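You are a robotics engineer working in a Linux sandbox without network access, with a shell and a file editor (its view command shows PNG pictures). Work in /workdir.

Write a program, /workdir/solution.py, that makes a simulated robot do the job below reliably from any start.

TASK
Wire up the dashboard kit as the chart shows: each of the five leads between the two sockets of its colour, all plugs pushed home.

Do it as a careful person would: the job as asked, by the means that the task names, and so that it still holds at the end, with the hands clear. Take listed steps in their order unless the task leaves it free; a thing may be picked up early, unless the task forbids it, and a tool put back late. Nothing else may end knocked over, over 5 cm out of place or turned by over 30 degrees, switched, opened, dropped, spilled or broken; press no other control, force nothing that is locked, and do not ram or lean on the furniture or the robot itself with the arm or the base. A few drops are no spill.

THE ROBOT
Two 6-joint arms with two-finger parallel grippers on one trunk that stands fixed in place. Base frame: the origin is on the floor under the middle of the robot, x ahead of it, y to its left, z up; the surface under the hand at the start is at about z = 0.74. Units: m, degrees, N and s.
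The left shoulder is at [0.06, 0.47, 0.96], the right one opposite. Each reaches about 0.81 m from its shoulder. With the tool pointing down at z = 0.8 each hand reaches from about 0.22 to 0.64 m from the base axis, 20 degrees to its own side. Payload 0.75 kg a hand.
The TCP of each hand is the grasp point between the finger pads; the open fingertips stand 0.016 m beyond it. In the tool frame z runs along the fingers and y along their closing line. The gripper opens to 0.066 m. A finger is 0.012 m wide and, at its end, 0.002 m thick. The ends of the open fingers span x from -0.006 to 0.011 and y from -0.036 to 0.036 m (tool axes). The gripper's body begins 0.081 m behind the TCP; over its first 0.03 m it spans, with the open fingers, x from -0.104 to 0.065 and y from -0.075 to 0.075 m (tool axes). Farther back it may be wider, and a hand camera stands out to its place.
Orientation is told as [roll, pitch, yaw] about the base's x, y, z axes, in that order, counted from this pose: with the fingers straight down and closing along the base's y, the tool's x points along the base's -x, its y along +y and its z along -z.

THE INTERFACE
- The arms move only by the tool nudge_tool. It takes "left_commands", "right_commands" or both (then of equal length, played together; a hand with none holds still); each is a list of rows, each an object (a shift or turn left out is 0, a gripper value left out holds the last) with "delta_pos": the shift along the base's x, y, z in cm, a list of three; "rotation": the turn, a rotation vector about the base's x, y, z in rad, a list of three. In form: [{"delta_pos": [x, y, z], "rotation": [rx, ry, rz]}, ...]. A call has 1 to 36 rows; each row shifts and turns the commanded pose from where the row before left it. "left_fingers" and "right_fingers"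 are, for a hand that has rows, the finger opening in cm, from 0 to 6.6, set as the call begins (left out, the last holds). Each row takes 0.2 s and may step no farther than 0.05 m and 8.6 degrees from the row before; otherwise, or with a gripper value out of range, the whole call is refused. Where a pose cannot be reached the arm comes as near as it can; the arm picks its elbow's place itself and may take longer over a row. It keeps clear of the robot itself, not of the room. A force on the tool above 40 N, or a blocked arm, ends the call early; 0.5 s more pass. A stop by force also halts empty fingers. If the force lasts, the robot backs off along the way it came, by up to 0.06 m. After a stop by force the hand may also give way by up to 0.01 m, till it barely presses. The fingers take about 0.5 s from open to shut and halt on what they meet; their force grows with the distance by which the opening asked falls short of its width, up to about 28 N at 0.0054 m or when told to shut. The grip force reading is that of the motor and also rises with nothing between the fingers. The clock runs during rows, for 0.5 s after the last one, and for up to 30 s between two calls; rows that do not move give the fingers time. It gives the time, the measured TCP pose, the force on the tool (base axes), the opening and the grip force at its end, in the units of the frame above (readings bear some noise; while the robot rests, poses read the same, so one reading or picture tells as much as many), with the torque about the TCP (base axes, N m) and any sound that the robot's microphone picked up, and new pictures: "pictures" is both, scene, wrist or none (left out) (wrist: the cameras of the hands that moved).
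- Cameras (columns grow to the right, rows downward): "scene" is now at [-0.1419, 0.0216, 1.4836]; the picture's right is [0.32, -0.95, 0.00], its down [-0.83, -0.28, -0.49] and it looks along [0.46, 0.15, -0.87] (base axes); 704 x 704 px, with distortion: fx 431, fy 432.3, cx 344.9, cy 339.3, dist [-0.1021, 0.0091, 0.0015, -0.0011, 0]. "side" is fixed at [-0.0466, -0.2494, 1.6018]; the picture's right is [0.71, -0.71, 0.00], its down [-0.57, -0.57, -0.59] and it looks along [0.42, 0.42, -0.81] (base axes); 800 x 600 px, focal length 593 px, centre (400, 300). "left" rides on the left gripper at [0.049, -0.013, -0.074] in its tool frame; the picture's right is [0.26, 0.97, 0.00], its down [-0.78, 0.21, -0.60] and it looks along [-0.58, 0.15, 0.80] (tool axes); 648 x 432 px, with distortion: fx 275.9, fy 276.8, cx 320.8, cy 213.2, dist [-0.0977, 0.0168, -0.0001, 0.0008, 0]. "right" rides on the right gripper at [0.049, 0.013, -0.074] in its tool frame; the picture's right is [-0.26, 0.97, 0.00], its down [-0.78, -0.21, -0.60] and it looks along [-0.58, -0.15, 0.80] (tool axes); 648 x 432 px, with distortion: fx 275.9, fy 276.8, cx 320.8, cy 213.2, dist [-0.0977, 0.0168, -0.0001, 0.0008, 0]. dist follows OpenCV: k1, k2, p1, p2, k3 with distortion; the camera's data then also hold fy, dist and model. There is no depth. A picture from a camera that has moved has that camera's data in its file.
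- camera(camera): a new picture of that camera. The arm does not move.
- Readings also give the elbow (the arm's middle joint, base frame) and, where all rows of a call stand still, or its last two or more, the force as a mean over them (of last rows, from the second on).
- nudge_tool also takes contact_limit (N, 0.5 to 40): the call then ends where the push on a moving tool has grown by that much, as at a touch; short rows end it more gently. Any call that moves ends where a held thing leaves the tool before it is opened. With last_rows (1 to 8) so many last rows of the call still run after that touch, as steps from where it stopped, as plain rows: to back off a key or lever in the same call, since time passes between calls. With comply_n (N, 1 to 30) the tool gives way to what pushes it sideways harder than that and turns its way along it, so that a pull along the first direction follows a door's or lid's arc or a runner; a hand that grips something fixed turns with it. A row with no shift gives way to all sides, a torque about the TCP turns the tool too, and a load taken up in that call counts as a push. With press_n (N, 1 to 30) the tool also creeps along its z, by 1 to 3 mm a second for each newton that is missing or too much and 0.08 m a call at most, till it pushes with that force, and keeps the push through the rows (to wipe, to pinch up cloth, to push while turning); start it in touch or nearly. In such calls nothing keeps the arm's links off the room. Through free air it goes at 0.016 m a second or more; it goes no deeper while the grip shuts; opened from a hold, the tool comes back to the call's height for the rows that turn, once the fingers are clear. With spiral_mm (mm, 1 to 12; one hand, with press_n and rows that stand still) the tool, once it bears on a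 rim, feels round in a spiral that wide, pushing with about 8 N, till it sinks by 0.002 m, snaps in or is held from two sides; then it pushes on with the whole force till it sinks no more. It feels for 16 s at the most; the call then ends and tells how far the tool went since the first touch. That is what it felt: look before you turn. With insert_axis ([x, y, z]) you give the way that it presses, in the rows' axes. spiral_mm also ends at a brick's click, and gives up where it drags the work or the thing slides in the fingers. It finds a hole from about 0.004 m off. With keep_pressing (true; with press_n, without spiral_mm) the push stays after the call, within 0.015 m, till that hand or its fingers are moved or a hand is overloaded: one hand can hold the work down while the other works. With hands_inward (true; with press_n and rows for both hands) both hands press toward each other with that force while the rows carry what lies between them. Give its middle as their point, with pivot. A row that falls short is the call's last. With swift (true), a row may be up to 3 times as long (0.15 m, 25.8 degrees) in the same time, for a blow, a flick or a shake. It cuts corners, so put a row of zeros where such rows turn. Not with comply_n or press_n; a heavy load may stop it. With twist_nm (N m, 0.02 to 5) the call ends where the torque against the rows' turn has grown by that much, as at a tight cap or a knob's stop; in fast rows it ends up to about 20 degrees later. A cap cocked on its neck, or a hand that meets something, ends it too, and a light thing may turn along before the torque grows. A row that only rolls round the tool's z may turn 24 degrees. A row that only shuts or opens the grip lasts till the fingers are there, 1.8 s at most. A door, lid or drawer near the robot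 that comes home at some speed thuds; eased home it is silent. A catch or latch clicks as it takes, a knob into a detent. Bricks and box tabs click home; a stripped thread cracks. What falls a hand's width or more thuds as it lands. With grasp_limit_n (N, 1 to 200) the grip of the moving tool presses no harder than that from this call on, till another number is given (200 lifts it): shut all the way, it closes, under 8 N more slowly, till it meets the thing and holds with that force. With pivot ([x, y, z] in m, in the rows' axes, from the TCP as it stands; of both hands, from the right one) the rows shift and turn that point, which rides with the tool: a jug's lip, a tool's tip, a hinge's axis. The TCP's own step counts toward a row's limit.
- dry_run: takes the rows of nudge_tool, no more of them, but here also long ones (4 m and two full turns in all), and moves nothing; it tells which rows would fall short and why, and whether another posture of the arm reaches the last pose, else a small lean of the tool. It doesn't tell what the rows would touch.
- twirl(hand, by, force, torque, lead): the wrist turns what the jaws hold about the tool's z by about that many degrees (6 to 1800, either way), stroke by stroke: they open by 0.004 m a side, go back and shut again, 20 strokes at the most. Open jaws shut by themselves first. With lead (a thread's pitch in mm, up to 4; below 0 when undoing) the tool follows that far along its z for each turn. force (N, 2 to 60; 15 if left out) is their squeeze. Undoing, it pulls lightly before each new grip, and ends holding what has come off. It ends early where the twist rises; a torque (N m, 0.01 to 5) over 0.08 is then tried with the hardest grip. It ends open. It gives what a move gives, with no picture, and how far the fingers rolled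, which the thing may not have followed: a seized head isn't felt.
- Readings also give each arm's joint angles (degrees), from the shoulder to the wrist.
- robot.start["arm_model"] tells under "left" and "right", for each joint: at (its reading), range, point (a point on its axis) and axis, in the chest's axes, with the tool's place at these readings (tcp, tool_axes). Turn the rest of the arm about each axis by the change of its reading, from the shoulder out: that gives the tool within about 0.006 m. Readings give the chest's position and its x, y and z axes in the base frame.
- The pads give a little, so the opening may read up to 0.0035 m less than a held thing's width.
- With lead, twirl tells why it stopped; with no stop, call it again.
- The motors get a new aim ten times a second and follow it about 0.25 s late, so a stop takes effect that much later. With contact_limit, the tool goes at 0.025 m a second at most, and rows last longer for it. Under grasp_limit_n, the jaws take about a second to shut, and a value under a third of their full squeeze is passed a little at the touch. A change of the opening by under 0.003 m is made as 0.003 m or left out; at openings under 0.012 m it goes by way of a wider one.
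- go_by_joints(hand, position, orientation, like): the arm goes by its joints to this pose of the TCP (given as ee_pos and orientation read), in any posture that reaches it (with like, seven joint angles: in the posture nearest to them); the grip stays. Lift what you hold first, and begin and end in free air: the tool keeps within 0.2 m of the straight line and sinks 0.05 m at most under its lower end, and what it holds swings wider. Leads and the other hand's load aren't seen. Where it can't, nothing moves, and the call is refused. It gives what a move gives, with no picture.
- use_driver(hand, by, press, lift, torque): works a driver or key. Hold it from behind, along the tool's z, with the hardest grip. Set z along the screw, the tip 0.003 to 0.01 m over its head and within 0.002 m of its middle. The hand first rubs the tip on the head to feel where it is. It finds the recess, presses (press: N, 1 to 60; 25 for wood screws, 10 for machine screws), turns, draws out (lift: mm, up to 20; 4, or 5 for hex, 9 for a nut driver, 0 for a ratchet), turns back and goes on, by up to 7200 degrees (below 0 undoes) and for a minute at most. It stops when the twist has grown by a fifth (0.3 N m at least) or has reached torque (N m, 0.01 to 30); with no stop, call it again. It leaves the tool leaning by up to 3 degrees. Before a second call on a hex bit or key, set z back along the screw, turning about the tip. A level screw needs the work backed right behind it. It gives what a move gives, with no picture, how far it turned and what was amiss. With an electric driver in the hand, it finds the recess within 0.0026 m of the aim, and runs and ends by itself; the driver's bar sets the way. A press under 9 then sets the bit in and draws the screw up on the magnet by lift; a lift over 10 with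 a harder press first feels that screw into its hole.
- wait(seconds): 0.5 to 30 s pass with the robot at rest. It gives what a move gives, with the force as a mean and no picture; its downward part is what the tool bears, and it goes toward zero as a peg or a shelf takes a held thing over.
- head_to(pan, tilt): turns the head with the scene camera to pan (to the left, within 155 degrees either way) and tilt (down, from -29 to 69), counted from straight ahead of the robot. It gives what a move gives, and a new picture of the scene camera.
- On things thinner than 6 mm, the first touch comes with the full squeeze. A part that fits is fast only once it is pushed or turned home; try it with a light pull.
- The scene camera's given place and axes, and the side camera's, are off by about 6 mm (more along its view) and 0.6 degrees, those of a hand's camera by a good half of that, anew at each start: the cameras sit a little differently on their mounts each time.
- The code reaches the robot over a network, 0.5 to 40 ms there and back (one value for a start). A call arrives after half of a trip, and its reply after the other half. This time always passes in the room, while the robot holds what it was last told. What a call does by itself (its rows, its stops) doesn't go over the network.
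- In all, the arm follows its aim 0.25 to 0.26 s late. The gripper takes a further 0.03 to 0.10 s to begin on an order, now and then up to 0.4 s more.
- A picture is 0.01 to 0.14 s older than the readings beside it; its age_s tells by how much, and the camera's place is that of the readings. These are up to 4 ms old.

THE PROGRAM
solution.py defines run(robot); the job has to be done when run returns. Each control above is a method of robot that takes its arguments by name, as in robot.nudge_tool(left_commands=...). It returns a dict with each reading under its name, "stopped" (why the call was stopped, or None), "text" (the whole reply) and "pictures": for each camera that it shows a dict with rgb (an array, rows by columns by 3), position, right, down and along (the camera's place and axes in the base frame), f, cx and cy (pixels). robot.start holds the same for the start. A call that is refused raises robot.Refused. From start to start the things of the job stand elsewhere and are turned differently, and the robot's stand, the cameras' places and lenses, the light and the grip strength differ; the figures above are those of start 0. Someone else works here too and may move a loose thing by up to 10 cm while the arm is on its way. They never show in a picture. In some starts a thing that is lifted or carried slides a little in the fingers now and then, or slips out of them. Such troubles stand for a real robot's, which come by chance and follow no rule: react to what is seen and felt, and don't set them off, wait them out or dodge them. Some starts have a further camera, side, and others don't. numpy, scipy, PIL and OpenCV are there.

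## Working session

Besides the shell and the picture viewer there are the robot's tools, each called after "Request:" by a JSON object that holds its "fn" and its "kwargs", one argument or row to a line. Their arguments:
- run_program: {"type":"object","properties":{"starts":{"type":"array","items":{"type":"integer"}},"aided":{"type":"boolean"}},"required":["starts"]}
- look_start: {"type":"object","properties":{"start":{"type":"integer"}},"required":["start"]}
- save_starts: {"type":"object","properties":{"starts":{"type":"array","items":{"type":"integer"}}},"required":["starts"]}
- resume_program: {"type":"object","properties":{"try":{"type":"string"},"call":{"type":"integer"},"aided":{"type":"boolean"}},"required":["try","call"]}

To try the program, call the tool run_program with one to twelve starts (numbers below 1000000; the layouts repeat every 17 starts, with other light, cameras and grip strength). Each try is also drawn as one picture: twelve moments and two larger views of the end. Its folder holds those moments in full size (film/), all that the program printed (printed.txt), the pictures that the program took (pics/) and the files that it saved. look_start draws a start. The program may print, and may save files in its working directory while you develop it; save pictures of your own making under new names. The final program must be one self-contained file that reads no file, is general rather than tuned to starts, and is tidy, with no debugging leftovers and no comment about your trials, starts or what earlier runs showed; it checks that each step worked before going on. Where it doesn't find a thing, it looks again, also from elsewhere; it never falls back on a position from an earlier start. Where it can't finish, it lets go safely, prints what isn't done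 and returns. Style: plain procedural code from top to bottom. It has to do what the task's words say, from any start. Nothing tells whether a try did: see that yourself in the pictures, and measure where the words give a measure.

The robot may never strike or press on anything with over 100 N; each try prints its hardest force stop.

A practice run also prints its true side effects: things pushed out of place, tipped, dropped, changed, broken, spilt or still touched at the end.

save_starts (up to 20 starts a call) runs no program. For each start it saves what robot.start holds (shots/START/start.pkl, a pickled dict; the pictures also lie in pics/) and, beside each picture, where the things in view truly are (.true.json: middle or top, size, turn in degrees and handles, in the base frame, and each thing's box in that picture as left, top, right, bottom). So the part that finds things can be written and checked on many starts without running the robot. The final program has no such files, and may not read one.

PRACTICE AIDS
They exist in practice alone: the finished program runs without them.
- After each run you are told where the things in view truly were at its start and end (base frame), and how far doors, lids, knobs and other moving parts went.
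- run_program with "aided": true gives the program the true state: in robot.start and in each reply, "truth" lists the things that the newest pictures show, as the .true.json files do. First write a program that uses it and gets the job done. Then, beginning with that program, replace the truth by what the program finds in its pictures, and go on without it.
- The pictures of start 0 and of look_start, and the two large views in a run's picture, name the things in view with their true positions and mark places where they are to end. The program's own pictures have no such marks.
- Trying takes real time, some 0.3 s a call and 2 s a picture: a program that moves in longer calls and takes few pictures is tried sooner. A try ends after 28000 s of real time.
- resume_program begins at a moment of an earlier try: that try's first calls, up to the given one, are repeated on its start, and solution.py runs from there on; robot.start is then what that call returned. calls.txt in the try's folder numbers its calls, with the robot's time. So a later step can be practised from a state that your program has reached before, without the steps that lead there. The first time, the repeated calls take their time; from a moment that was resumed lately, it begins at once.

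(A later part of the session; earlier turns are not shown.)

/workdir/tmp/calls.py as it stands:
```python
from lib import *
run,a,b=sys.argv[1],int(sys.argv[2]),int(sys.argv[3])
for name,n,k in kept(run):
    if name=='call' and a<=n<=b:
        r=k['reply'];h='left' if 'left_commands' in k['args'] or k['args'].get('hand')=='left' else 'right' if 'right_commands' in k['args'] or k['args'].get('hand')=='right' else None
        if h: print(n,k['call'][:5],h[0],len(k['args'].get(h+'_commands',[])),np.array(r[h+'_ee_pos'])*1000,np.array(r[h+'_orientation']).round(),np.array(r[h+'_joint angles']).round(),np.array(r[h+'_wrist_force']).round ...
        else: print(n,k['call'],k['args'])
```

```bash
cd /workdir && cat src/g_pick.py src/i_plan.py
```

```text
# ---------------------------------------------------------------- picking a plug up and putting it down

CARRY_HEIGHT = 0.072
CORD_LENGTH = 0.38
HANG_REACH = 0.62
BOOT = -0.0355


def about_middle(degrees, millimetres):
    """Covariance of a plug's pose from standard deviations about the middle of its body."""
    move = adjoint(frame(t=[-0.014, 0, 0]))
    return move @ spread(degrees, millimetres) @ move.T


def middle_of(pose):
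    return apply(pose, [-0.014, 0, 0])


def grip_pose(colour, tilt, place=0.0):
    """The tool's pose in a plug's frame: fingertips at the table, at least as far back as place,
    and far enough back to clear the device even if the cord's weight tips the plug a little."""
    t = np.radians(tilt)
    ahead = 0.005 * np.cos(t) + 0.041 * np.clip(np.tan(np.radians(26) - t), 0, 0.3)
    x = min(-0.014 + 0.006 * np.tan(t), -ahead - 0.005, place)
    tip = [x, 0, 0.005 * abs(np.sin(t)) - PLUGS[colour]["radius"] + 0.0005]
    return frame(euler(0, -tilt, 0) @ TOOL_DOWN, tip) @ frame(t=-PAD)


def tool_at(colour, pose, grip):
    """The tool's pose for a grip on a plug that may lie askew: as on a level one, and never down in the table."""
    level = frame(euler(0, 0, heading(pose)), middle_of(pose)) @ frame(t=[0.014, 0, 0])
    level[2, 3] = max(PLUGS[colour]["radius"], level[2, 3] - 0.0015)
    tool = level @ grip
    return shifted(tool, z=max(0, -apply(tool, np.concatenate(both_fingers(FINGER, PLUGS[colour]["width"] + 0.003)))[:, 2].min() - 0.0005))


def see_on_table(arm, pic, colour, guess, covariance):
    """A lying plug's pose in the kit's frame from a hand's picture, its covariance, and whether it was found."""
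    T, fitted, match = fit_plug(without_fingers(arm, pic), colour, pic["kit"] @ guess, covariance)
    note('  on table %.2f' % match, frame_to_twist(inv(pic["kit"] @ guess) @ T) * D6, middle_of(inv(pic['kit']) @ T)[2] * 1000)
    show(pic, colour, T)
    keep('table', colour=colour, T=T, guess=guess, prior=covariance, kit=pic['kit'], mount=arm['mount'], gap=arm['gap'], hand=arm['name'], truth=_S.get('truth'))
    return (inv(pic["kit"]) @ T, fitted, True) if match > 0.3 else (guess, covariance, False)


def see_held(arm, pic, covariance):
    """Refit the pose of the held plug in the tool's frame. Tells whether it was found."""
    held = arm["held"]
    near_finger = both_fingers(FINGER, arm["gap"])[int(inv(arm["mount"])[1, 3] < 0)]
    T, fitted, match = fit_plug(hide(pic, [near_finger], arm["mount"]), held["colour"],
                                arm["mount"] @ held["pose"], covariance)
    note('  held %.2f' % match, frame_to_twist(inv(arm["mount"] @ held["pose"]) @ T) * D6)
    show(pic, held["colour"], T)
    keep('held', colour=held['colour'], T=T, guess=arm['mount'] @ held['pose'], prior=covariance, kit=pic['kit'], mount=arm['mount'], gap=arm['gap'], hand=arm['name'], truth=_S.get('truth'), base=arm['base'])
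    if match > 0.3:
        held.update(pose=inv(arm["mount"]) @ T, covariance=fitted)
    return match > 0.3


def still_held(arm):
    return arm["held"]["gaps"][0] < arm["gap"] < arm["held"]["gaps"][1]


def close_on(robot, arm, colour, pose, neatly):
    """Shut the fingers on the plug at this pose. Tells whether it is held; neatly: by its body, and alone."""
    set_fingers(robot, arm, 0)
    in_tool, width = inv(true_pose(arm)) @ pose, PLUGS[colour]["width"]
    side, along = np.array([0, np.sign(in_tool[1, 1]), 0]), in_tool[:3, 0] * [1, 0, 1] / norm(in_tool[[0, 2], 0])
    arm["held"] = dict(colour=colour, pose=frame(np.c_[along, side, np.cross(along, side)], in_tool[:3, 3] * [1, 0, 1]),
                       covariance=about_middle([1, 2, 1], [1.5, 0.5, 1]),
                       gaps=(width - 0.003, width + 0.0005) if neatly else (0.002, width + 0.006))
    note('  closed', arm['gap'], frame_to_twist(inv(arm['held']['pose']) @ inv(grip_pose(colour, 20))) * D6)
    return still_held(arm)


def travel(robot, arm, goal, fingers=None):
    """Rise, cross the table and come down to a pose in the kit's frame. Tells whether it ran to the end."""
    here = true_pose(arm)
    height = max(goal[2, 3], CARRY_HEIGHT)
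    way = [shifted(goal, z=height - goal[2, 3]), goal] if goal[2, 3] < height else [goal]
    if here[2, 3] < height - 0.01:
        way.insert(0, shifted(here, z=height - here[2, 3]))
    return go(robot, arm, way, 0.02 if arm["held"] else 0.035, fingers)


def pick(robot, arm, colour, pose, grip, neatly):
    """Take the plug that lies near this pose with this grip. Tells whether it is held."""
    if not travel(robot, arm, shifted(pose @ grip, z=0.055), PLUGS[colour]["width"] + 0.009):
        return False
    doubt = about_middle([1 + 4 * PLUGS[colour]["flat"], 6, 8], [6, 6, 2.5])
    pose, doubt, found = see_on_table(arm, look(robot, arm), colour, pose, doubt)
    if neatly and not found:
        return False
    run_up(robot, arm, shifted(tool_at(colour, pose, grip), z=0.016), DOWN)
    pose, _, _ = see_on_table(arm, look(robot, arm), colour, pose, doubt + about_middle(0.7, 1.2))
    tool = tool_at(colour, pose, grip)
    for _ in range(3):
        if run_up(robot, arm, shifted(tool, z=0.016), DOWN) < 0.0015:
            break
    push(robot, arm, tool, step=0.006)
    note('  down', difference(tool, true_pose(arm)) * D6, arm['force'])
    if close_on(robot, arm, colour, pose, neatly):
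        return True
    let_go(robot, arm)
    return False


def let_go(robot, arm):
    """Open the fingers and lift the hand."""
    set_fingers(robot, arm, max(arm["gap"], PLUGS[arm["held"]["colour"]]["width"]) + 0.01)
    arm["held"] = None
    go(robot, arm, [shifted(true_pose(arm), x=-0.005, z=0.05)], 0.015)


def put_down(robot, arm, pose):
    """Lay the held plug on the table at this pose, and let go. Tells whether it got there."""
    tool = tool_at(arm["held"]["colour"], pose, inv(arm["held"]["pose"]))
    arrived = still_held(arm) and travel(robot, arm, shifted(tool, z=0.02)) and still_held(arm)
    if arrived:
        go(robot, arm, [shifted(tool, z=0.002)], 0.01)
    elif still_held(arm):
        go(robot, arm, [shifted(true_pose(arm), z=tool[2, 3] + 0.035 - true_pose(arm)[2, 3])], 0.015)
    let_go(robot, arm)
    return arrived


def shoulder_to(arm, point):
    """The level way from the arm's shoulder to a point in the kit's frame."""
    return point[:2] - apply(arm["base"], arm["points"][0])[:2]


def hanging(arm, point, height, share=1.0, level=TOOL_DOWN):
    """The tool's pose from which the held lead hangs over this point: the hand points away from its shoulder
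    and a little down. With a share below 1 it is turned back towards the orientation level."""
    way = shoulder_to(arm, point)
    raised = euler(0, -60, np.degrees(np.arctan2(way[1], way[0]))) @ TOOL_DOWN
    beyond = share * min(0.03, HANG_REACH - norm(way)) * way / norm(way)
    return frame(turn(share * rotvec(raised @ level.T)) @ level, [*(point[:2] + beyond), height])


def bow_between(A, B):
    """Points along a cord that lies in a plain bow between two plugs, seen from above."""
    t = np.linspace(0, 1, 14)[:, None]
    weights = np.hstack([(1 - t) ** 3, 3 * t * (1 - t) ** 2, 3 * t ** 2 * (1 - t), t ** 3])
    for depth in np.arange(0.06, 0.3, 0.02):
        cord = weights @ np.r_[apply(A, [[-0.038, 0, 0], [-depth, 0, 0]]), apply(B, [[-depth, 0, 0], [-0.038, 0, 0]])]
        if norm(np.diff(cord[:, :2], axis=0), axis=1).sum() > CORD_LENGTH:
            break
    return cord[:, :2]


def draw_out(robot, arm, landing, goal):
    """Lift the held plug till its lead hangs free of all others, and lay the lead down again on top of them:
    the other plug at the pose landing, the cord in a bow towards the held plug's goal. Tells whether that went well."""
    here, pin = true_pose(arm), PLUGS[arm["held"]["colour"]]["pin"]
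    tip, length = apply(landing, [pin, 0, 0]), CORD_LENGTH + 0.062 + pin
    start, top = here[:2, 3], np.array([-0.18, here[1, 3]])
    lift = [shifted(here, z=0.08)] + [hanging(arm, start + share * (top - start), 0.08 + share * (length - 0.03), share, here[:3, :3])
                                      for share in (0.35, 0.7, 1)]
    if not go(robot, arm, lift, 0.015) or not go(robot, arm, [hanging(arm, tip, length + 0.05)], 0.012):
        return False
    send(robot, arm, [], rest=8)
    bow, level = bow_between(landing, goal), (goal @ inv(arm["held"]["pose"]))[:3, :3]
    ahead = np.cumsum(norm(np.diff(bow, axis=0), axis=1)[::-1])[::-1] + 0.024
    lay = [hanging(arm, point, max(rest, CARRY_HEIGHT), rest / length, level) for point, rest in zip(bow, ahead)]
    return go(robot, arm, [hanging(arm, tip, length)] + lay, 0.012) and still_held(arm)


# ---------------------------------------------------------------- choosing what to do next

TILTS = (20, 15, 25, 10, 30, 5)
AREA = (-0.265, -0.505), (-0.012, 0.455)
TURNED_ROUND = frame(euler(0, 0, 180), [-0.028, 0, 0])


def map_table(pic, filled):
    """For each colour, how far each place on the table is from anything of that colour, as the head sees it."""
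    xs, ys = [np.arange(a, b, CELL) for a, b in zip(*AREA)]
    view = plan_view(pic, pic["kit"], xs, ys, 0)
    distances = {}
    for colour in PLUGS:
        _, blobs, sizes, _ = cv2.connectedComponentsWithStats(np.uint8((likeness(view, colour) > 0.35) & (xs[:, None] < -0.025)))
        taken = (blobs > 0) & (norm(sizes[:, 2:4], axis=1) * CELL > 0.022)[blobs]
        for socket in filled:
            taken |= (socket["colour"] == colour) & (xs[:, None] > -0.07) & (np.abs(ys - socket["y"]) < 0.004)
        distances[colour] = CELL * cv2.distanceTransform(np.uint8(~taken), cv2.DIST_L2, 3).clip(0, 50)
    return dict(distances=distances, eye=inv(pic["kit"])[:3, 3])


def room(table, pose, colours, length=0.03):
    """How far a plug at this pose is from leads of these colours, also from their cords in the air by the sockets."""
    X = apply(pose, [[x, 0, 0] for x in np.arange(-length, 0.001, 0.005)])
    X = np.concatenate([np.c_[X[:, :2], share * np.interp(X[:, 0], [-0.14, -0.05], [0.004, 0.03])] for share in (0, 0.5, 1)])
    eye = table["eye"]
    places = np.clip((eye + (X - eye) * eye[2] / (eye[2] - X[:, 2:]))[:, :2], AREA[0], np.subtract(AREA[1], 2 * CELL))
    return min(sample(table["distances"][colour], ((places - AREA[0]) / CELL)[:, ::-1]).min() for colour in colours)


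def other_colours(colour):
    return [other for other in PLUGS if other != colour]


def on_table(colour, x, y, yaw=0):
    return frame(euler(0, 0, yaw), [x, y, PLUGS[colour]["radius"]])


def ways_into(arm, socket):
    """The tilts of the hand and rolls of the plug with which this arm can fill a socket, the easiest first."""
    colour = socket["colour"]
    if socket["y"] not in arm["ways"]:
        arm["ways"][socket["y"]] = [(tilt, roll) for roll in ((0,) if PLUGS[colour]["flat"] else (0, -15, 15)) for tilt in TILTS
                                    if reaches(arm, seat_of(socket, roll) @ grip_pose(colour, tilt))]
    return arm["ways"][socket["y"]]


def way_to(arm, pose, socket):
    """A tilt and a roll with which this arm takes a plug from this pose into a socket, or None."""
    for tilt, roll in ways_into(arm, socket):
        if reaches(arm, pose @ grip_pose(socket["colour"], tilt)):
            return tilt, roll
    return None


def easy_from(arm, pose, socket):
    """Whether this arm can take a plug to a socket if it comes to lie somewhere near this pose."""
    return all(way_to(arm, shifted(pose, x=ahead) @ frame(euler(0, 0, yaw)), socket)
               for ahead, yaw in ((0.012, 20), (0.012, -20), (-0.015, 0)))


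def choose_landing(arms, arm, socket, other, table):
    """Where this arm can lay a lead's other plug while it takes one to a socket: at a free place on the side of
    the other socket, from which it can go there. Returns a cost and the pose, or None."""
    colour, spots = socket["colour"], []
    for x in np.arange(-0.04, -0.13, -0.015) - PLUGS[colour]["pin"]:
        for y in socket["y"] + np.sign(other["y"] - socket["y"]) * np.arange(0.07, 0.24, 0.01):
            pose = on_table(colour, x, y)
            if AREA[0][1] + 0.05 < y < AREA[1][1] - 0.05 and norm(shoulder_to(arm, pose[:3, 3])) < HANG_REACH - 0.03:
                free = min(room(table, pose, other_colours(colour), 0.06), 0.035)
                spots.append((2 * abs(y - other["y"]) - x + 25 * (0.035 - free), pose))
    for cost, pose in sorted(spots, key=lambda spot: spot[0]):
        if any(easy_from(taker, pose, other) for taker in arms):
            return cost, pose
    return None


def list_targets(arms, plug, plugs, sockets, table):
    """The sockets to which this plug may go now, each with an arm, a cost, and a landing for the lead's other plug.
    A lead with round plugs is drawn out before its first plug goes in. Flat plugs keep their faces up and their order."""
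    partners, targets = [other["pose"][1, 3] for other in plugs if other is not plug], []
    for socket, other in zip(sockets, sockets[::-1]):
        for arm in arms:
            if not ways_into(arm, socket):
                continue
            if socket is other:
                targets.append((0, socket, arm, None))
            elif PLUGS[plug["colour"]]["flat"]:
                sides = [(y - partner) * (socket["y"] - other["y"]) for partner in partners for y in (plug["pose"][1, 3], socket["y"])]
                targets.append((1.5 * sum(side < 0 for side in sides), socket, arm, None))
            else:
                landing = choose_landing(arms, arm, socket, other, table)
                if landing:
                    targets.append((landing[0], socket, arm, landing[1]))
    return targets


def choose_spot(arm, colour, grip, near, targets, table):
    """A free place near a pose, at which this arm can lay a plug down with this grip, or None. If targets are given,
    the plug must be able to go on from there to one of them with ease; if not, the place is close by."""
    spots = []
    for x in np.arange(-0.04, -0.19, -0.015) - PLUGS[colour]["pin"]:
        for y in np.arange(AREA[0][1] + 0.05, AREA[1][1] - 0.05, 0.015):
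            way, onward = norm([x, y] - near[:2, 3]), min([abs(y - target[1]["y"]) for target in targets], default=0)
            for yaw in (0, -40, 40, -80, 80) if way < (0.3 if targets else 0.09) else ():
                pose = on_table(colour, x, y, yaw)
                spots.append((way + 0.6 * onward + abs(yaw) / 500 - 15 * min(room(table, pose, PLUGS), 0.025), pose))
    for _, pose in sorted(spots, key=lambda spot: spot[0]):
        if reaches(arm, pose @ grip) and (not targets or any(easy_from(taker, pose, socket) for _, socket, taker, _ in targets)):
            return pose
    return None


def choose_move(arms, plug, targets, table):
    """An arm, a grip and a spot, to lay a plug where it is easier to take; or None."""
    colour, places = plug["colour"], (BOOT, 0, -0.02) if plug["failures"] % 2 else (0, -0.02, BOOT)
    grips = [grip_pose(colour, tilt, place) for place in places for tilt in TILTS] + [TURNED_ROUND @ grip_pose(colour, 10)]
    grips += [frame(euler(roll, 0, 0)) @ grip_pose(colour, tilt) for roll in (12, -12) for tilt in TILTS]
    holds = [(arm, grip) for grip in grips for arm in arms if reaches(arm, plug["pose"] @ grip)]
    for wanted in (targets, []):
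        for arm, grip in holds[:4]:
            spot = choose_spot(arm, colour, grip, plug["pose"], wanted, table)
            if spot is not None:
                return arm, grip, spot
    return None


def choose(arms, plugs, sockets, table):
    """The next step with these plugs of one lead: a plug, its targets, and its way into a socket.
    The way is None if the plug has to be moved first."""
    options = []
    for plug in plugs:
        free = min([room(table, plug["pose"], other_colours(plug["colour"])), 0.03] +
                   [norm(middle_of(plug["pose"]) - middle_of(other["pose"])) - 0.006 for other in plugs if other is not plug])
        cost = 0.7 * plug["failures"] + 20 * (0.03 - free) + 2 * (plug["rating"] < 0.7 * max(other["rating"] for other in plugs))
        awkward = 2.0 * (free < 0.011) + 3.0 * (plug["failures"] % 4 > 1)
        targets = list_targets(arms, plug, plugs, sockets, table)
        least = min([target[0] for target in targets], default=2)
        distance = min(abs(plug["pose"][1, 3] - socket["y"]) for socket in sockets)
        options.append((cost + least + 1 + distance + 0.5 * plug["moves"], plug,
                        [target for target in targets if target[0] < least + 1], None))
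        for extra, socket, arm, landing in targets:
            way = way_to(arm, plug["pose"], socket)
            if way:
                options.append((cost + extra + awkward + abs(way[0] - 20) / 100 + abs(way[1]) / 100, plug, targets,
                                (socket, arm, *way, landing)))
    return min(options, key=lambda option: option[0])[1:]
```

```bash
cd /workdir && cat src/d_arm.py src/e_find.py src/c_models.py devhooks.py
```

```text
# ---------------------------------------------------------------- where an arm really is

JOINTS = [0, 1, 3, 4, 5, 6]
TOOL_DOWN = np.diag([-1.0, 1.0, -1.0])
WANDER = spread(0.4, 2.0)


def new_arm(start, name):
    """The arm's errors are 18 numbers: a twist of the kit, joint offsets, and a tool twist that wanders."""
    model = start["arm_model"][name]
    chest = frame(np.array(start["chest axes"]).T, start["chest position"])
    axes = np.array(model["axis"], float)[JOINTS] @ chest[:3, :3].T
    covariance = np.zeros((18, 18))
    covariance[:6, :6] = spread([0.15, 0.15, 1.0], [10, 10, 1.5])
    covariance[6:12, 6:12] = np.diag(np.radians([1, 1, 1, 2.5, 2.5, 2.5]) ** 2)
    covariance[12:, 12:] = WANDER
    arm = dict(name=name, axes=axes / norm(axes, axis=1)[:, None],
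               points=apply(chest, np.array(model["point"])[JOINTS]),
               zero=np.radians(model["at"])[JOINTS], limits=np.radians(model["range"])[JOINTS],
               tool=chest @ frame(np.array(model["tool_axes"]).T, model["tcp"]),
               base=np.eye(4), errors=np.zeros(18), covariance=covariance, sag=np.zeros(6), sense=np.ones(6),
               ways={}, held=None, heard="")
    arm["tool"][:3, :3] = Rotation.from_matrix(arm["tool"][:3, :3]).as_matrix()
    take_readings(arm, start)
    arm["command"] = arm["read"]
    return arm


def forward(arm, q):
    """The tool's pose at these joint angles, and the Jacobian (rotation, shift of the TCP)."""
    T, lines = np.eye(4), []
    for axis, point, angle in zip(arm["axes"], arm["points"], q - arm["zero"]):
        lines.append((T[:3, :3] @ axis, apply(T, point)))
        K = skew(axis)
        R = np.eye(3) + np.sin(angle) * K + (1 - np.cos(angle)) * K @ K
        T = T @ frame(R, point - R @ point)
    T = T @ arm["tool"]
    return T, np.array([np.r_[axis, skew(axis) @ (T[:3, 3] - point)] for axis, point in lines]).T


def difference(A, B):
    """The turn and the shift that lead from pose A to pose B."""
    return np.r_[rotvec(B[:3, :3] @ A[:3, :3].T), B[:3, 3] - A[:3, 3]]


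def solve_joints(arm, goal, q):
    """Joint angles near q for a pose as the robot reads it, and what is left of the way."""
    for _ in range(40):
        T, J = forward(arm, q)
        left = difference(T, goal)
        if norm(left) < 1e-5:
            break
        step = np.linalg.solve(J.T @ J + 1e-4 * np.eye(6), J.T @ left)
        q = q + step * min(1, 0.25 / np.abs(step).max())
    return q, norm(left)


def true_pose(arm, q=None, errors=None):
    """The tool's pose in the kit's frame at joint readings q."""
    q = arm["q"] if q is None else q
    x = arm["errors"] if errors is None else errors
    return twist_to_frame(x[:6]) @ arm["base"] @ forward(arm, q + x[6:12])[0] @ twist_to_frame(x[12:])


def joints_for(arm, goal, q):
    """The joint readings at which the tool is at the goal in the kit's frame, and what is left of the way."""
    x = arm["errors"]
    goal = inv(twist_to_frame(x[:6]) @ arm["base"]) @ goal @ inv(twist_to_frame(x[12:]))
    q, left = solve_joints(arm, goal, q + x[6:12])
    return q - x[6:12], left


def take_readings(arm, reply):
    name = arm["name"]
    read = frame(euler(*reply[name + "_orientation"]) @ TOOL_DOWN, reply[name + "_ee_pos"])
    q = solve_joints(arm, read, np.radians(reply[name + "_joint angles"])[JOINTS])[0]
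    if "q" in arm:
        way = difference(arm["read"], read)
        kept = np.exp(-(norm(way[:3]) / 1.5 + norm(way[3:]) / 0.4))
        fading = np.r_[np.ones(12), np.full(6, kept)]
        arm["errors"] = arm["errors"] * fading
        arm["covariance"] = arm["covariance"] * np.outer(fading, fading)
        arm["covariance"][12:, 12:] += (1 - kept ** 2) * WANDER
    arm.update(read=read, q=q, gap=reply[name + "_finger_gap"], force=np.array(reply[name + "_wrist_force"]))


def locate_camera(arm, pic, enough):
    """Find the kit in a hand's picture, and learn the arm's errors from it if enough of its outline is found.
    Returns that share."""
    def kit_in_camera(errors):
        return arm["mount"] @ inv(true_pose(arm, errors=errors))

    guess, contour = kit_in_camera(arm["errors"]), kit_contour(pic)
    H = np.stack([frame_to_twist(inv(guess) @ kit_in_camera(arm["errors"] + 1e-5 * e)) for e in np.eye(18)], 1) / 1e-5
    P = arm["covariance"]
    expected = H @ P @ H.T
    start = search_pose(pic, guess, 1.5 * expected, contour)
    T, gained, X, matched = fit_pose(pic, guess, expected, contour, (4, 2.5, 2), start)
    match = matched.sum() / (len(matched) + 20)
    if match > enough:
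        gain = P @ H.T @ inv(expected)
        for _ in range(2):
            arm["errors"] = arm["errors"] + gain @ frame_to_twist(inv(kit_in_camera(arm["errors"])) @ T)
        arm["covariance"] = P - gain @ (expected - inv(inv(expected) + gained)) @ gain.T
    note('  kit %.2f' % match, difference(inv(guess) @ arm['mount'], true_pose(arm)) * D6)
    return match


def find_mount(arm, pic):
    """Find the tool's pose in the hand camera's frame from the outlines of the fingers. Tells whether it was found."""
    guess, covariance = inv(pic["pose"]) @ arm["read"], spread(0.35, 3.5)
    contour = finger_contour(pic, arm["gap"])
    start = search_pose(pic, guess, covariance, contour)
    arm["mount"], _, _, matched = fit_pose(pic, guess, covariance, contour, (4, 2.5, 2), start)
    note('  mount %.2f' % matched.mean(), frame_to_twist(inv(guess) @ arm["mount"]) * D6)
    return matched.mean() > 0.6


# ---------------------------------------------------------------- finding the kit and the plugs

CELL = 2 * MM


def plan_view(pic, T, xs, ys, z, wanted=True):
    """The picture laid flat on the plane at height z of frame T (given in the camera's frame). For each cell that is
    wanted and in view: its colour as a ratio to what lies round it, and the ratio at which the camera saturates."""
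    grid = np.stack(np.broadcast_arrays(xs[:, None], ys[None, :], z), -1)
    uv = project(pic, apply(T, grid))
    seen = visible(pic, uv) & (apply(T, grid)[..., 2] > 0.02) & wanted
    colours = sample(np.asarray(pic["rgb"], np.float32), uv)
    if seen.any():
        colours[~seen] = np.median(colours[seen], axis=0)
    around = cv2.medianBlur(colours.astype(np.uint8), 25).astype(np.float32)
    return dict(ratio=(colours + 8) / (around + 8), top=263 / (around + 8), seen=seen)


def likeness(view, colour):
    """How much each cell of a plan view shows this colour: about 1 on a plug's body."""
    headroom = 0.8 * (view["top"] - 1)
    usual = np.clip(headroom.max(-1, keepdims=True), 0.1, 0.3)
    lighter = (view["ratio"] - 1 + np.maximum(np.minimum(usual, headroom.max(-1, keepdims=True)) - headroom, 0)) / usual
    stretch = 0.4 / np.clip(headroom, 0.12, 0.4)
    r, g, b = np.moveaxis(np.maximum(view["ratio"], 1 + (view["ratio"] - 1) * stretch), -1, 0)
    value = dict(yellow=np.min([g - b, 1.2 * (r - b), 3 * (g - b) - 1.5 * (r - b)], 0) / 0.6,
                 blue=np.min([b - r, 3 * (b - g), 2 * (1.1 - r)], 0) / 0.5,
                 red=np.minimum(r - g, 2 * (r - g) - 1.2 * (r - b)) / 0.55,
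                 green=np.minimum(g - r, 3 * (g - b)) / 0.4,
                 white=lighter.min(-1) * (np.ptp(view["ratio"], axis=-1) < 0.4))[colour]
    return np.float32(np.clip(value, 0, 1.8) * view["seen"])


def find_kit(pic):
    """The kit's pose in the base frame, from the row of stripes in the head's picture, or None."""
    xs, ys = np.arange(0.25, 0.85, CELL), np.arange(-0.7, 0.9, CELL)
    base = inv(pic["pose"])
    view = plan_view(pic, base, xs, ys, TABLE + 0.066)
    maps = {colour: cv2.blur(likeness(view, colour), (15, 5)) for colour in ("yellow", "blue", "red", "green")}
    best, pose = 0, None
    for yaw in range(-30, 31):
        total = 0
        for socket in SOCKETS:
            if socket["colour"] in maps:
                row, column, _ = euler(0, 0, yaw) @ [0.0066, socket["y"], 0] / CELL
                shift = np.float32([[1, 0, -column], [0, 1, -row]])
                total = total + np.sqrt(cv2.warpAffine(maps[socket["colour"]], shift, (len(ys), len(xs))).clip(0))
        i, j = np.unravel_index(total.argmax(), total.shape)
        if total[i, j] > best:
            best, pose = total[i, j], frame(euler(0, 0, yaw), [xs[i], ys[j], TABLE])
    if best < 2.5:
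        return None
    covariance, contour = spread([0.6, 0.6, 1.5], [12, 6, 6]), kit_contour(pic)
    start = search_pose(pic, base @ pose, covariance, contour)
    T, _, _, matched = fit_pose(pic, base @ pose, covariance, contour, (3, 2, 1.5), start)
    pic["kit"], pic["kit_match"] = T, matched.sum() / (len(matched) + 20)
    found = pic["pose"] @ T
    return frame(euler(0, 0, heading(found)), [*found[:2, 3], TABLE]) if pic["kit_match"] > 0.3 else None


def plug_template(colour, yaw):
    """Weights round the middle of a plug's body: for the body, its boot and cord, and the bare table by it."""
    offsets = np.arange(-20, 21) * CELL / MM
    turned = np.stack(np.broadcast_arrays(offsets[:, None], offsets[None, :], 0), -1) @ euler(0, 0, yaw)
    x, y, r = turned[..., 0], np.abs(turned[..., 1]), PLUGS[colour]["width"] / 2 / MM
    zones = [(1.0, (np.abs(x) < 13) & (y < r - 0.5)),
             (0.3, (x < -15) & (x > -36) & (y < 2.2)),
             (-0.4, (np.abs(x) < 14) & (y > r + 3) & (y < r + 7)),
             (-0.3, (x < -18) & (x > -34) & (y > 5.5) & (y < r + 4)),
             (-0.5, (x > 17) & (x < 30) & (y < r + 2) & (y > (4 if colour == "white" else -1)))]
    return sum(weight * zone / zone.sum() for weight, zone in zones).astype(np.float32)


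def spot_plugs(pic, colour, low, high, count):
    """Likely poses of plugs on the table, in the kit's frame, within a box; the best first, with ratings."""
    xs, ys = [np.arange(a - 0.04, b + 0.04, CELL) for a, b in zip(low, high)]
    height = PLUGS[colour]["radius"]
    wanted = (xs[:, None] > low[0] - 0.005) & (xs[:, None] < -0.006) & (ys > low[1] - 0.015) & (ys < high[1] + 0.015)
    view = plan_view(pic, pic["kit"], xs, ys, height, wanted)
    image, unseen = likeness(view, colour), np.float32(~view["seen"] & (xs[:, None] < -0.006))
    yaws = np.arange(-180, 180, 10)
    ratings = np.array([cv2.filter2D(image, -1, weights) + cv2.filter2D(unseen, -1, 0.4 * np.minimum(weights, 0))
                        for weights in (plug_template(colour, yaw) for yaw in yaws)])[:, 20:-20, 20:-20]
    xs, ys, found = xs[20:-20], ys[20:-20], []
    for _ in range(count):
        k, i, j = np.unravel_index(ratings.argmax(), ratings.shape)
        if ratings[k, i, j] < 0.25:
            break
        middle = frame(euler(0, 0, yaws[k]), [xs[i], ys[j], height])
        found.append((middle @ frame(t=[0.014, 0, 0]), float(ratings[k, i, j])))
        for behind in (-0.012, 0, 0.012, 0.024):
            x, y, _ = apply(middle, [-behind, 0, 0])
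            ratings[:, np.hypot(xs[:, None] - x, ys[None, :] - y) < PLUGS[colour]["width"] - 0.001] = 0
    return found


def fit_plug(pic, colour, guess, covariance, search=True):
    """Fit a plug's pose in the camera's frame. Returns it with its covariance and the share of its outline found."""
    contour = plug_contour(pic, colour)
    start = search_pose(pic, guess, covariance, contour) if search else guess
    T, gained, _, matched = fit_pose(pic, guess, covariance, contour, (4, 2.5, 2), start)
    return T, inv(inv(covariance) + gained), matched.sum() / (len(matched) + 8)


# ---------------------------------------------------------------- shapes of the kit, the plugs and the fingers
# The kit's frame lies on the table under the computer's red socket: x into the sockets, y to the left, z up.

SOCKET_HEIGHT = 32 * MM
SOCKETS = [dict(colour=colour, y=y * MM, top=SOCKET_HEIGHT + top * MM) for colour, y, top in [
    ("yellow", 353, 35.1), ("yellow", 253, 30.1), ("blue", 193, 30.1), ("blue", 93, 35.1),
    ("pink", 46, 35.1), ("red", 0, 35.1), ("green", -47, 35.1), ("red", -137, 30.1),
    ("green", -232, 30.1), ("white", -292, 30.1), ("white", -397, 110.1)]]
TINTS = dict(yellow=(0.6, 0.4, -1), blue=(-1, 0, 1), red=(1, -0.6, -0.4), green=(-0.7, 1, -0.3),
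             pink=(0.8, -0.4, 0.2), white=(0.25, 0.25, 0.25), dark=(-0.3, -0.3, -0.3))
HOLE_RADII = dict(yellow=2.1, green=2.1, pink=2.1, red=2.9, white=3.8)
FINGER = MM * np.array([[7, 2.3, 18.3], [8.2, 0, 16.2], [-1.75, -0.1, 16.1], [-30.7, 8, -62],
                        [25, 6.5, -48], [18.9, 27.2, -40], [-9, 18, -62]])
FINGER_BASE = MM * np.array([[x, y, z] for x, z in [(19, -37), (24, -41), (26, -48.5), (23.5, -55), (19, -70), (-9, -70)]
                             for y in (7.5, 28.5)])
PAD = np.array([3.2, 0, 16.1]) * MM


def box(low, high):
    return np.unique([[x, y, z] for x in (low[0], high[0]) for y in (low[1], high[1])
                      for z in (low[2], high[2])], axis=0) * MM


def lathe(*rings):
    """A round convex part along x from (x, radius) pairs in mm."""
    angles = np.linspace(0, 2 * np.pi, 24, endpoint=False)
    return MM * np.array([[x, r * np.cos(a), r * np.sin(a)] for x, r in rings for a in angles])


def socket_marks(socket):
    """The coloured plate, the dark hole in it and the coloured stripe on top of the device."""
    colour, middle = socket["colour"], [0, socket["y"], SOCKET_HEIGHT]
    hole = box((-0.4, -7.3, -2.5), (-0.4, 7.3, 2.5)) if colour == "blue" else lathe((-0.4, HOLE_RADII[colour]))
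    return [(box((0, -16.55, -11.4), (0, 16.55, 11.4)) + middle, colour), (hole + middle, "dark"),
            (box((2.3, -16.65, 0), (10.9, 16.65, 0)) + [0, socket["y"], socket["top"]], colour)]


KIT_MARKS = [mark for socket in SOCKETS for mark in socket_marks(socket)]


def tint_contrast(tints):
    """Rates an edge by how much more of its tint there is inside than outside."""
    tints = np.asarray(tints, np.float32)[:, None]

    def contrast(inside, outside):
        level = (inside.max(-1) + outside.max(-1)).mean(1, keepdims=True) / 2
        return ((inside - outside) * tints).sum(-1) / (0.06 * level + 2.5)
    return contrast


def kit_contour(pic):
    def contour(T):
        found = [(np.zeros((0, 3)), np.zeros((0, 2)), np.zeros((0, 3)))]
        for part, tint in KIT_MARKS:
            corners = apply(T, part)
            if corners[:, 2].min() > 0.04 and np.abs(corners[:, :2] / corners[:, 2:]).max() < 1.6:
                X, normals, _ = outline(pic, [part], T)
                seen = visible(pic, project(pic, apply(T, X)))
                found.append((X[seen], normals[seen], np.tile(TINTS[tint], (seen.sum(), 1))))
        X, normals, tints = [np.concatenate(column) for column in zip(*found)]
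        return X, normals, tint_contrast(tints)
    return contour


def both_fingers(part, gap):
    return [(part + [0, gap / 2, 0]) * [1, side, 1] for side in (1, -1)]


def finger_contour(pic, gap):
    def darker(inside, outside):
        inside, outside = inside.max(-1), outside.max(-1)
        return 6 * np.log((outside + 15) / (inside + 15)) * (inside < 130)

    def contour(T):
        X, normals, _ = outline(pic, both_fingers(FINGER, gap), T)
        return X[X[:, 2] > -0.035], normals[X[:, 2] > -0.035], darker
    return contour


def hide(pic, parts, T):
    """A copy of the picture in which these convex parts, at pose T in the camera's frame, are left out."""
    hidden = pic["hidden"].copy()
    for part in parts:
        paint_hull(pic, hidden, apply(T, part), 2)
    return dict(pic, hidden=hidden)


def plug_shape(width, pin_length, pin_width, blur, flat=False):
    """A plug's frame lies in the middle of its body's front face, with x along the pin.
    Its outline shows within its true width by blur."""
    r, p = width / 2 - blur, pin_width / 2
    if flat:
        body = np.concatenate([box((-27.8 + a, -r + b, blur - 6 + c), (-0.2 - a, r - b, 6 - blur - c))
                               for a, b, c in 1.0 - np.eye(3)])
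        pin = np.r_[box((0, -p, -2.2), (pin_length - 1, p, 2.2)), box((0, 1 - p, -1.4), (pin_length, p - 1, 1.4))]
    else:
        body = lathe((0, r - 0.8), (-0.8, r), (-27.2, r), (-28, r - 0.8))
        pin = lathe((0, p), (pin_length - 1, p), (pin_length, p - 0.8))
    return dict(parts=[body, lathe((-28, 4.0), (-38.3, 2.65)), pin, lathe((-38, 2.1), (-60, 2.1))], flat=flat,
                width=width * MM, radius=(6 if flat else width / 2) * MM, pin=pin_length * MM)


PLUGS = dict(yellow=plug_shape(12, 14, 3.5, 0.1), green=plug_shape(12, 14, 3.5, 0.14), red=plug_shape(12, 10, 5.5, 0.16),
             white=plug_shape(14, 30, 6.35, 0.12), blue=plug_shape(21, 9, 14, 0.27, flat=True))


def plug_contour(pic, colour):
    """The outline of a plug's body and boot, which show its colour, and of its pin, which is grey.
    What is white or grey may be lighter or darker than its background."""
    def contour(T):
        X, normals, numbers = outline(pic, PLUGS[colour]["parts"], T, 2.0)
        used = (numbers < 3) & (apply(inv(pic["kit"]) @ T, X)[:, 0] < -0.001)
        pin = numbers[used, None] == 2
        contrast = tint_contrast(np.where(pin, 1.5 * np.array(TINTS["dark"]), TINTS[colour]))
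        flip = -0.8 * (pin | (colour == "white"))
        return X[used], normals[used], lambda *sides: np.maximum(contrast(*sides), flip * contrast(*sides) - 9 * (flip == 0))
    return contour


import pickle as _pk, json as _js
D6 = np.array([57.3, 57.3, 57.3, 1e3, 1e3, 1e3])
np.set_printoptions(precision=1, suppress=True, linewidth=220)
_S = dict(n=0, t=0, log=[], out=open("out.txt", "a"))
def note(*a):
    print("%3d" % _S['n'], *a, file=_S['out'], flush=True)
def show(pic, colour, T, tag=""):
    im = ((np.asarray(pic['rgb']) / 255.) ** .55 * 255).astype(np.uint8)
    c = project(pic, apply(T, [[-0.008, 0, 0]]))[0]; s = 2.0
    M = np.array([[s, 0, 160 - s * c[0]], [0, s, 190 - s * c[1]]])
    im = cv2.warpAffine(im, M, (320, 400), flags=cv2.INTER_CUBIC)
    def dots(uv, cols):
        for p, k in zip(uv, cols):
            q = M[:, :2] @ p + M[:, 2]
            if abs(q).max() < 3000: cv2.circle(im, (int(q[0] * 16), int(q[1] * 16)), 10, tuple(int(v) for v in k), -1, cv2.LINE_AA, 4)
    _, _, X, m = fit_pose(pic, T, spread(.001, .001), plug_contour(pic, colour), (2,))
    if len(X): dots(project(pic, apply(T, X))[::2], [(255 * (1 - v), 255 * v, 0) for v in m[::2]])
    if 'kit' in pic:
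        X = kit_contour(pic)(pic['kit'])[0]
        if len(X): dots(project(pic, apply(pic['kit'], X))[::2], [(0, 255, 255)] * len(X))
    cv2.putText(im, "%d %s" % (_S['n'], tag), (4, 14), 0, .5, (255, 255, 0), 1)
    cv2.imwrite("v%04d%s.jpg" % (_S['n'], tag), im[:, :, ::-1], [cv2.IMWRITE_JPEG_QUALITY, 90])
def keep(name, **kw):
    with open("keep.pkl", "ab") as f: _pk.dump((name, _S['n'], kw), f)
class _Spy:
    def __init__(self, robot):
        self.r = robot; self.start = robot.start; self.Refused = robot.Refused
    def __getattr__(self, name):
        def call(**kw):
            r = getattr(self.r, name)(**kw); _S['n'] += 1
            if r.get('stopped'): note('STOP', r['stopped'])
            for part in r['text'].replace('\n', ' | ').split(' | '):
                if any(w in part for w in ('sound', 'click', 'thud', 'reach', 'heard')): note('TEXT', part[:200])
            keep('call', call=name, args=kw, reply={k: v for k, v in r.items() if k not in ('pictures', 'text')})
            if 'truth' in r and r['truth']: _S['truth'] = r['truth']
            return r
        return call
_run = run
def run(robot):
    _run(_Spy(robot))
def snap(robot):
    for cam in ('side',):
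        p = robot.r.camera(camera=cam)['pictures'][cam]; _S['n'] += 1
        cv2.imwrite("s%04d%s.jpg" % (_S['n'], cam), np.asarray(p['rgb'])[:, :, ::-1])
```

```bash
cd /workdir && grep -n "TEXT" runs/017_start242/out.txt | cut -c1-400; ./py tmp/calls.py runs/017_start242 219 256
```

```text
55: 58 TEXT heard: snap
112:107 TEXT heard: snap
172:161 TEXT heard: snap
230:210 TEXT heard: snap
254:230 TEXT left hand out of reach, approached as far as the arm can: row 16 (row 16: the arm is stretched; short by 0.006 m and 0.0 degrees)
272:248 TEXT left hand out of reach, approached as far as the arm can: row 11 (row 11: the arm is stretched; short by 0.008 m and 0.0 degrees)
319:294 TEXT heard: snap
386:348 TEXT heard: snap
434:388 TEXT heard: snap
479:424 TEXT heard: snap
565:502 TEXT heard: snap
604:534 TEXT heard: snap
219 head_to {'pan': 15, 'tilt': 50}
220 nudge l 14 [384.1 127.6 816.7] [ -0. -18. -28.] [ 49.  26.   0. 105. -12.  32.  29.] [-4.  5.  1.] 0.0206 
221 camera {'camera': 'left'}
222 nudge l 3 [394.2 120.4 804.4] [ -1. -20. -25.] [ 49.  29.   0. 103. -14.  30.  35.] [-4.  4.  1.] 0.0206 
223 nudge l 7 [386.9 124.8 776.1] [  0. -19. -26.] [ 50.  32.   0. 104. -16.  27.  37.] [ 1. -1.  2.] 0.0206 
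224 camera {'camera': 'left'}
225 nudge l 4 [391.5 124.5 785.6] [ -0. -19. -26.] [ 49.  31.   0. 104. -15.  29.  36.] [-1.  0. -3.] 0.0206 
226 nudge l 7 [386.7 125.7 773.7] [  0. -18. -26.] [ 50.  32.   0. 104. -16.  28.  36.] [-1.  1.  3.] 0.0206 
227 nudge l 5 [387.9 125.  758. ] [  0. -19. -26.] [ 50.  35.   0. 104. -18.  25.  38.] [ 1. -1.  4.] 0.0206 
228 nudge l 3 [388.  125.3 757.9] [  0. -19. -26.] [ 50.  35.   0. 104. -18.  25.  38.] [1. 1. 7.] 0.0104 
229 nudge l 36 [ 351.4   90.2 1243.4] [ -3. -59. -52.] [51. -8.  0. 82.  4. 47. -3.] [-0. -1. -4.] 0.0104 
230 nudge l 16 [ 427.5  -57.9 1218.9] [ -2. -56. -54.] [55. 37.  0. 20.  2. 67. -0.] [-4.  7. -5.] 0.0104 
231 nudge l 26 [410.  174.  780.3] [  3. -19.   0.] [ 47.  32.   0. 104. -27.  37.  69.] [ 0. -2.  2.] 0.0104 
232 nudge l 3 [413.7 164.9 764.4] [  2. -19.   0.] [ 47.  35.   0. 102. -27.  34.  69.] [-3.  4.  2.] 0.0104 
233 nudge l 3 [413.6 164.  764.3] [  1. -19.   0.] [ 47.  35.   0. 102. -27.  34.  69.] [-1. -1. -1.] 0.0215 
234 nudge l 5 [403.3 162.  810.8] [  2. -18.  -0.] [ 48.  28.   0. 103. -23.  40.  65.] [ 2. -1. -4.] 0.0215 
235 nudge l 13 [322.  553.7 984.3] [ -0. -12.  -0.] [-21. -21.   0. 127.   5.  64. -23.] [-3. -2. -2.] 0.0215 
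236 head_to {'pan': 15, 'tilt': 50}
237 nudge l 17 [389.   30.1 809.2] [ -3. -19. -59.] [ 51.  38.   0.  84.   8.  39. -13.] [-4.  5.  2.] 0.0215 
238 camera {'camera': 'left'}
239 nudge l 3 [400.6  28.3 805.8] [ -0. -20. -53.] [52. 39.  0. 84.  1. 37. -2.] [-3.  6.  1.] 0.0215 
240 nudge l 7 [387.7  31.5 774.3] [ -1. -18. -54.] [53. 42.  0. 85.  2. 35. -2.] [ 1. -0.  2.] 0.0215 
241 camera {'camera': 'left'}
242 nudge l 5 [394.3  31.9 784.9] [ -0. -18. -54.] [52. 41.  0. 84.  1. 37. -2.] [-1.  0. -4.] 0.0215 
243 nudge l 7 [388.   31.  774.1] [ -1. -18. -54.] [53. 42.  0. 85.  2. 35. -3.] [ 0. -0.  3.] 0.0215 
244 nudge l 5 [386.8  31.1 757.5] [ -0. -18. -54.] [53. 44.  0. 85.  2. 33. -3.] [0. 1. 5.] 0.0215 
245 nudge l 3 [387.3  31.4 757.5] [ -0. -18. -54.] [53. 44.  0. 85.  2. 34. -3.] [-3.  6.  5.] 0.0104 
246 nudge l 36 [ 347.    -6.7 1229.4] [ -2. -57. -58.] [58.  8.  0. 64.  2. 51. -1.] [ 1.  0. -4.] 0.0104 
247 nudge l 1 [ 344.8   -5.6 1250.4] [ -2. -59. -58.] [58.  9.  0. 61.  2. 52. -1.] [-0.  2. -5.] 0.0104 
248 nudge l 11 [ 428.7  -62.6 1212.3] [ -2. -56. -54.] [55. 40.  0. 15.  1. 70.  0.] [-2.  3. -2.] 0.0104 
249 nudge l 25 [410.4 133.7 777.3] [  5. -23.  -0.] [ 52.  37.   0.  96. -34.  41.  78.] [ 0. -2.  3.] 0.0104 
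250 nudge l 3 [410.4 119.9 761.3] [  2. -22.   0.] [ 52.  39.   0.  95. -32.  38.  77.] [-4.  4.  2.] 0.0104 
251 nudge l 3 [410.1 119.5 760.8] [  2. -22.   0.] [ 52.  39.   0.  95. -32.  38.  77.] [ 1. -2.  0.] 0.0215 
252 nudge l 5 [397.  112.8 810. ] [  2. -22.  -1.] [ 54.  33.   0.  95. -28.  44.  72.] [ 4. -5. -3.] 0.0215 
253 nudge l 15 [ 315.8  569.  1006.5] [ -1. -14.   0.] [-26. -23.   0. 124.   7.  67. -28.] [-3. -2. -3.] 0.0215 
254 nudge l 4 [ 304.7  589.6 1057.6] [ -2. -16.   1.] [-34. -25.   0. 116.  11.  77. -35.] [ 1.  0. -4.] 0.0304 
255 go_by l 0 [328.8 550.9 971.4] [ -0. -10.   0.] [-19. -18.   0. 127.   4.  62. -21.] [-0.  1.  3.] 0.0304 
256 head_to {'pan': 15, 'tilt': 50}
```

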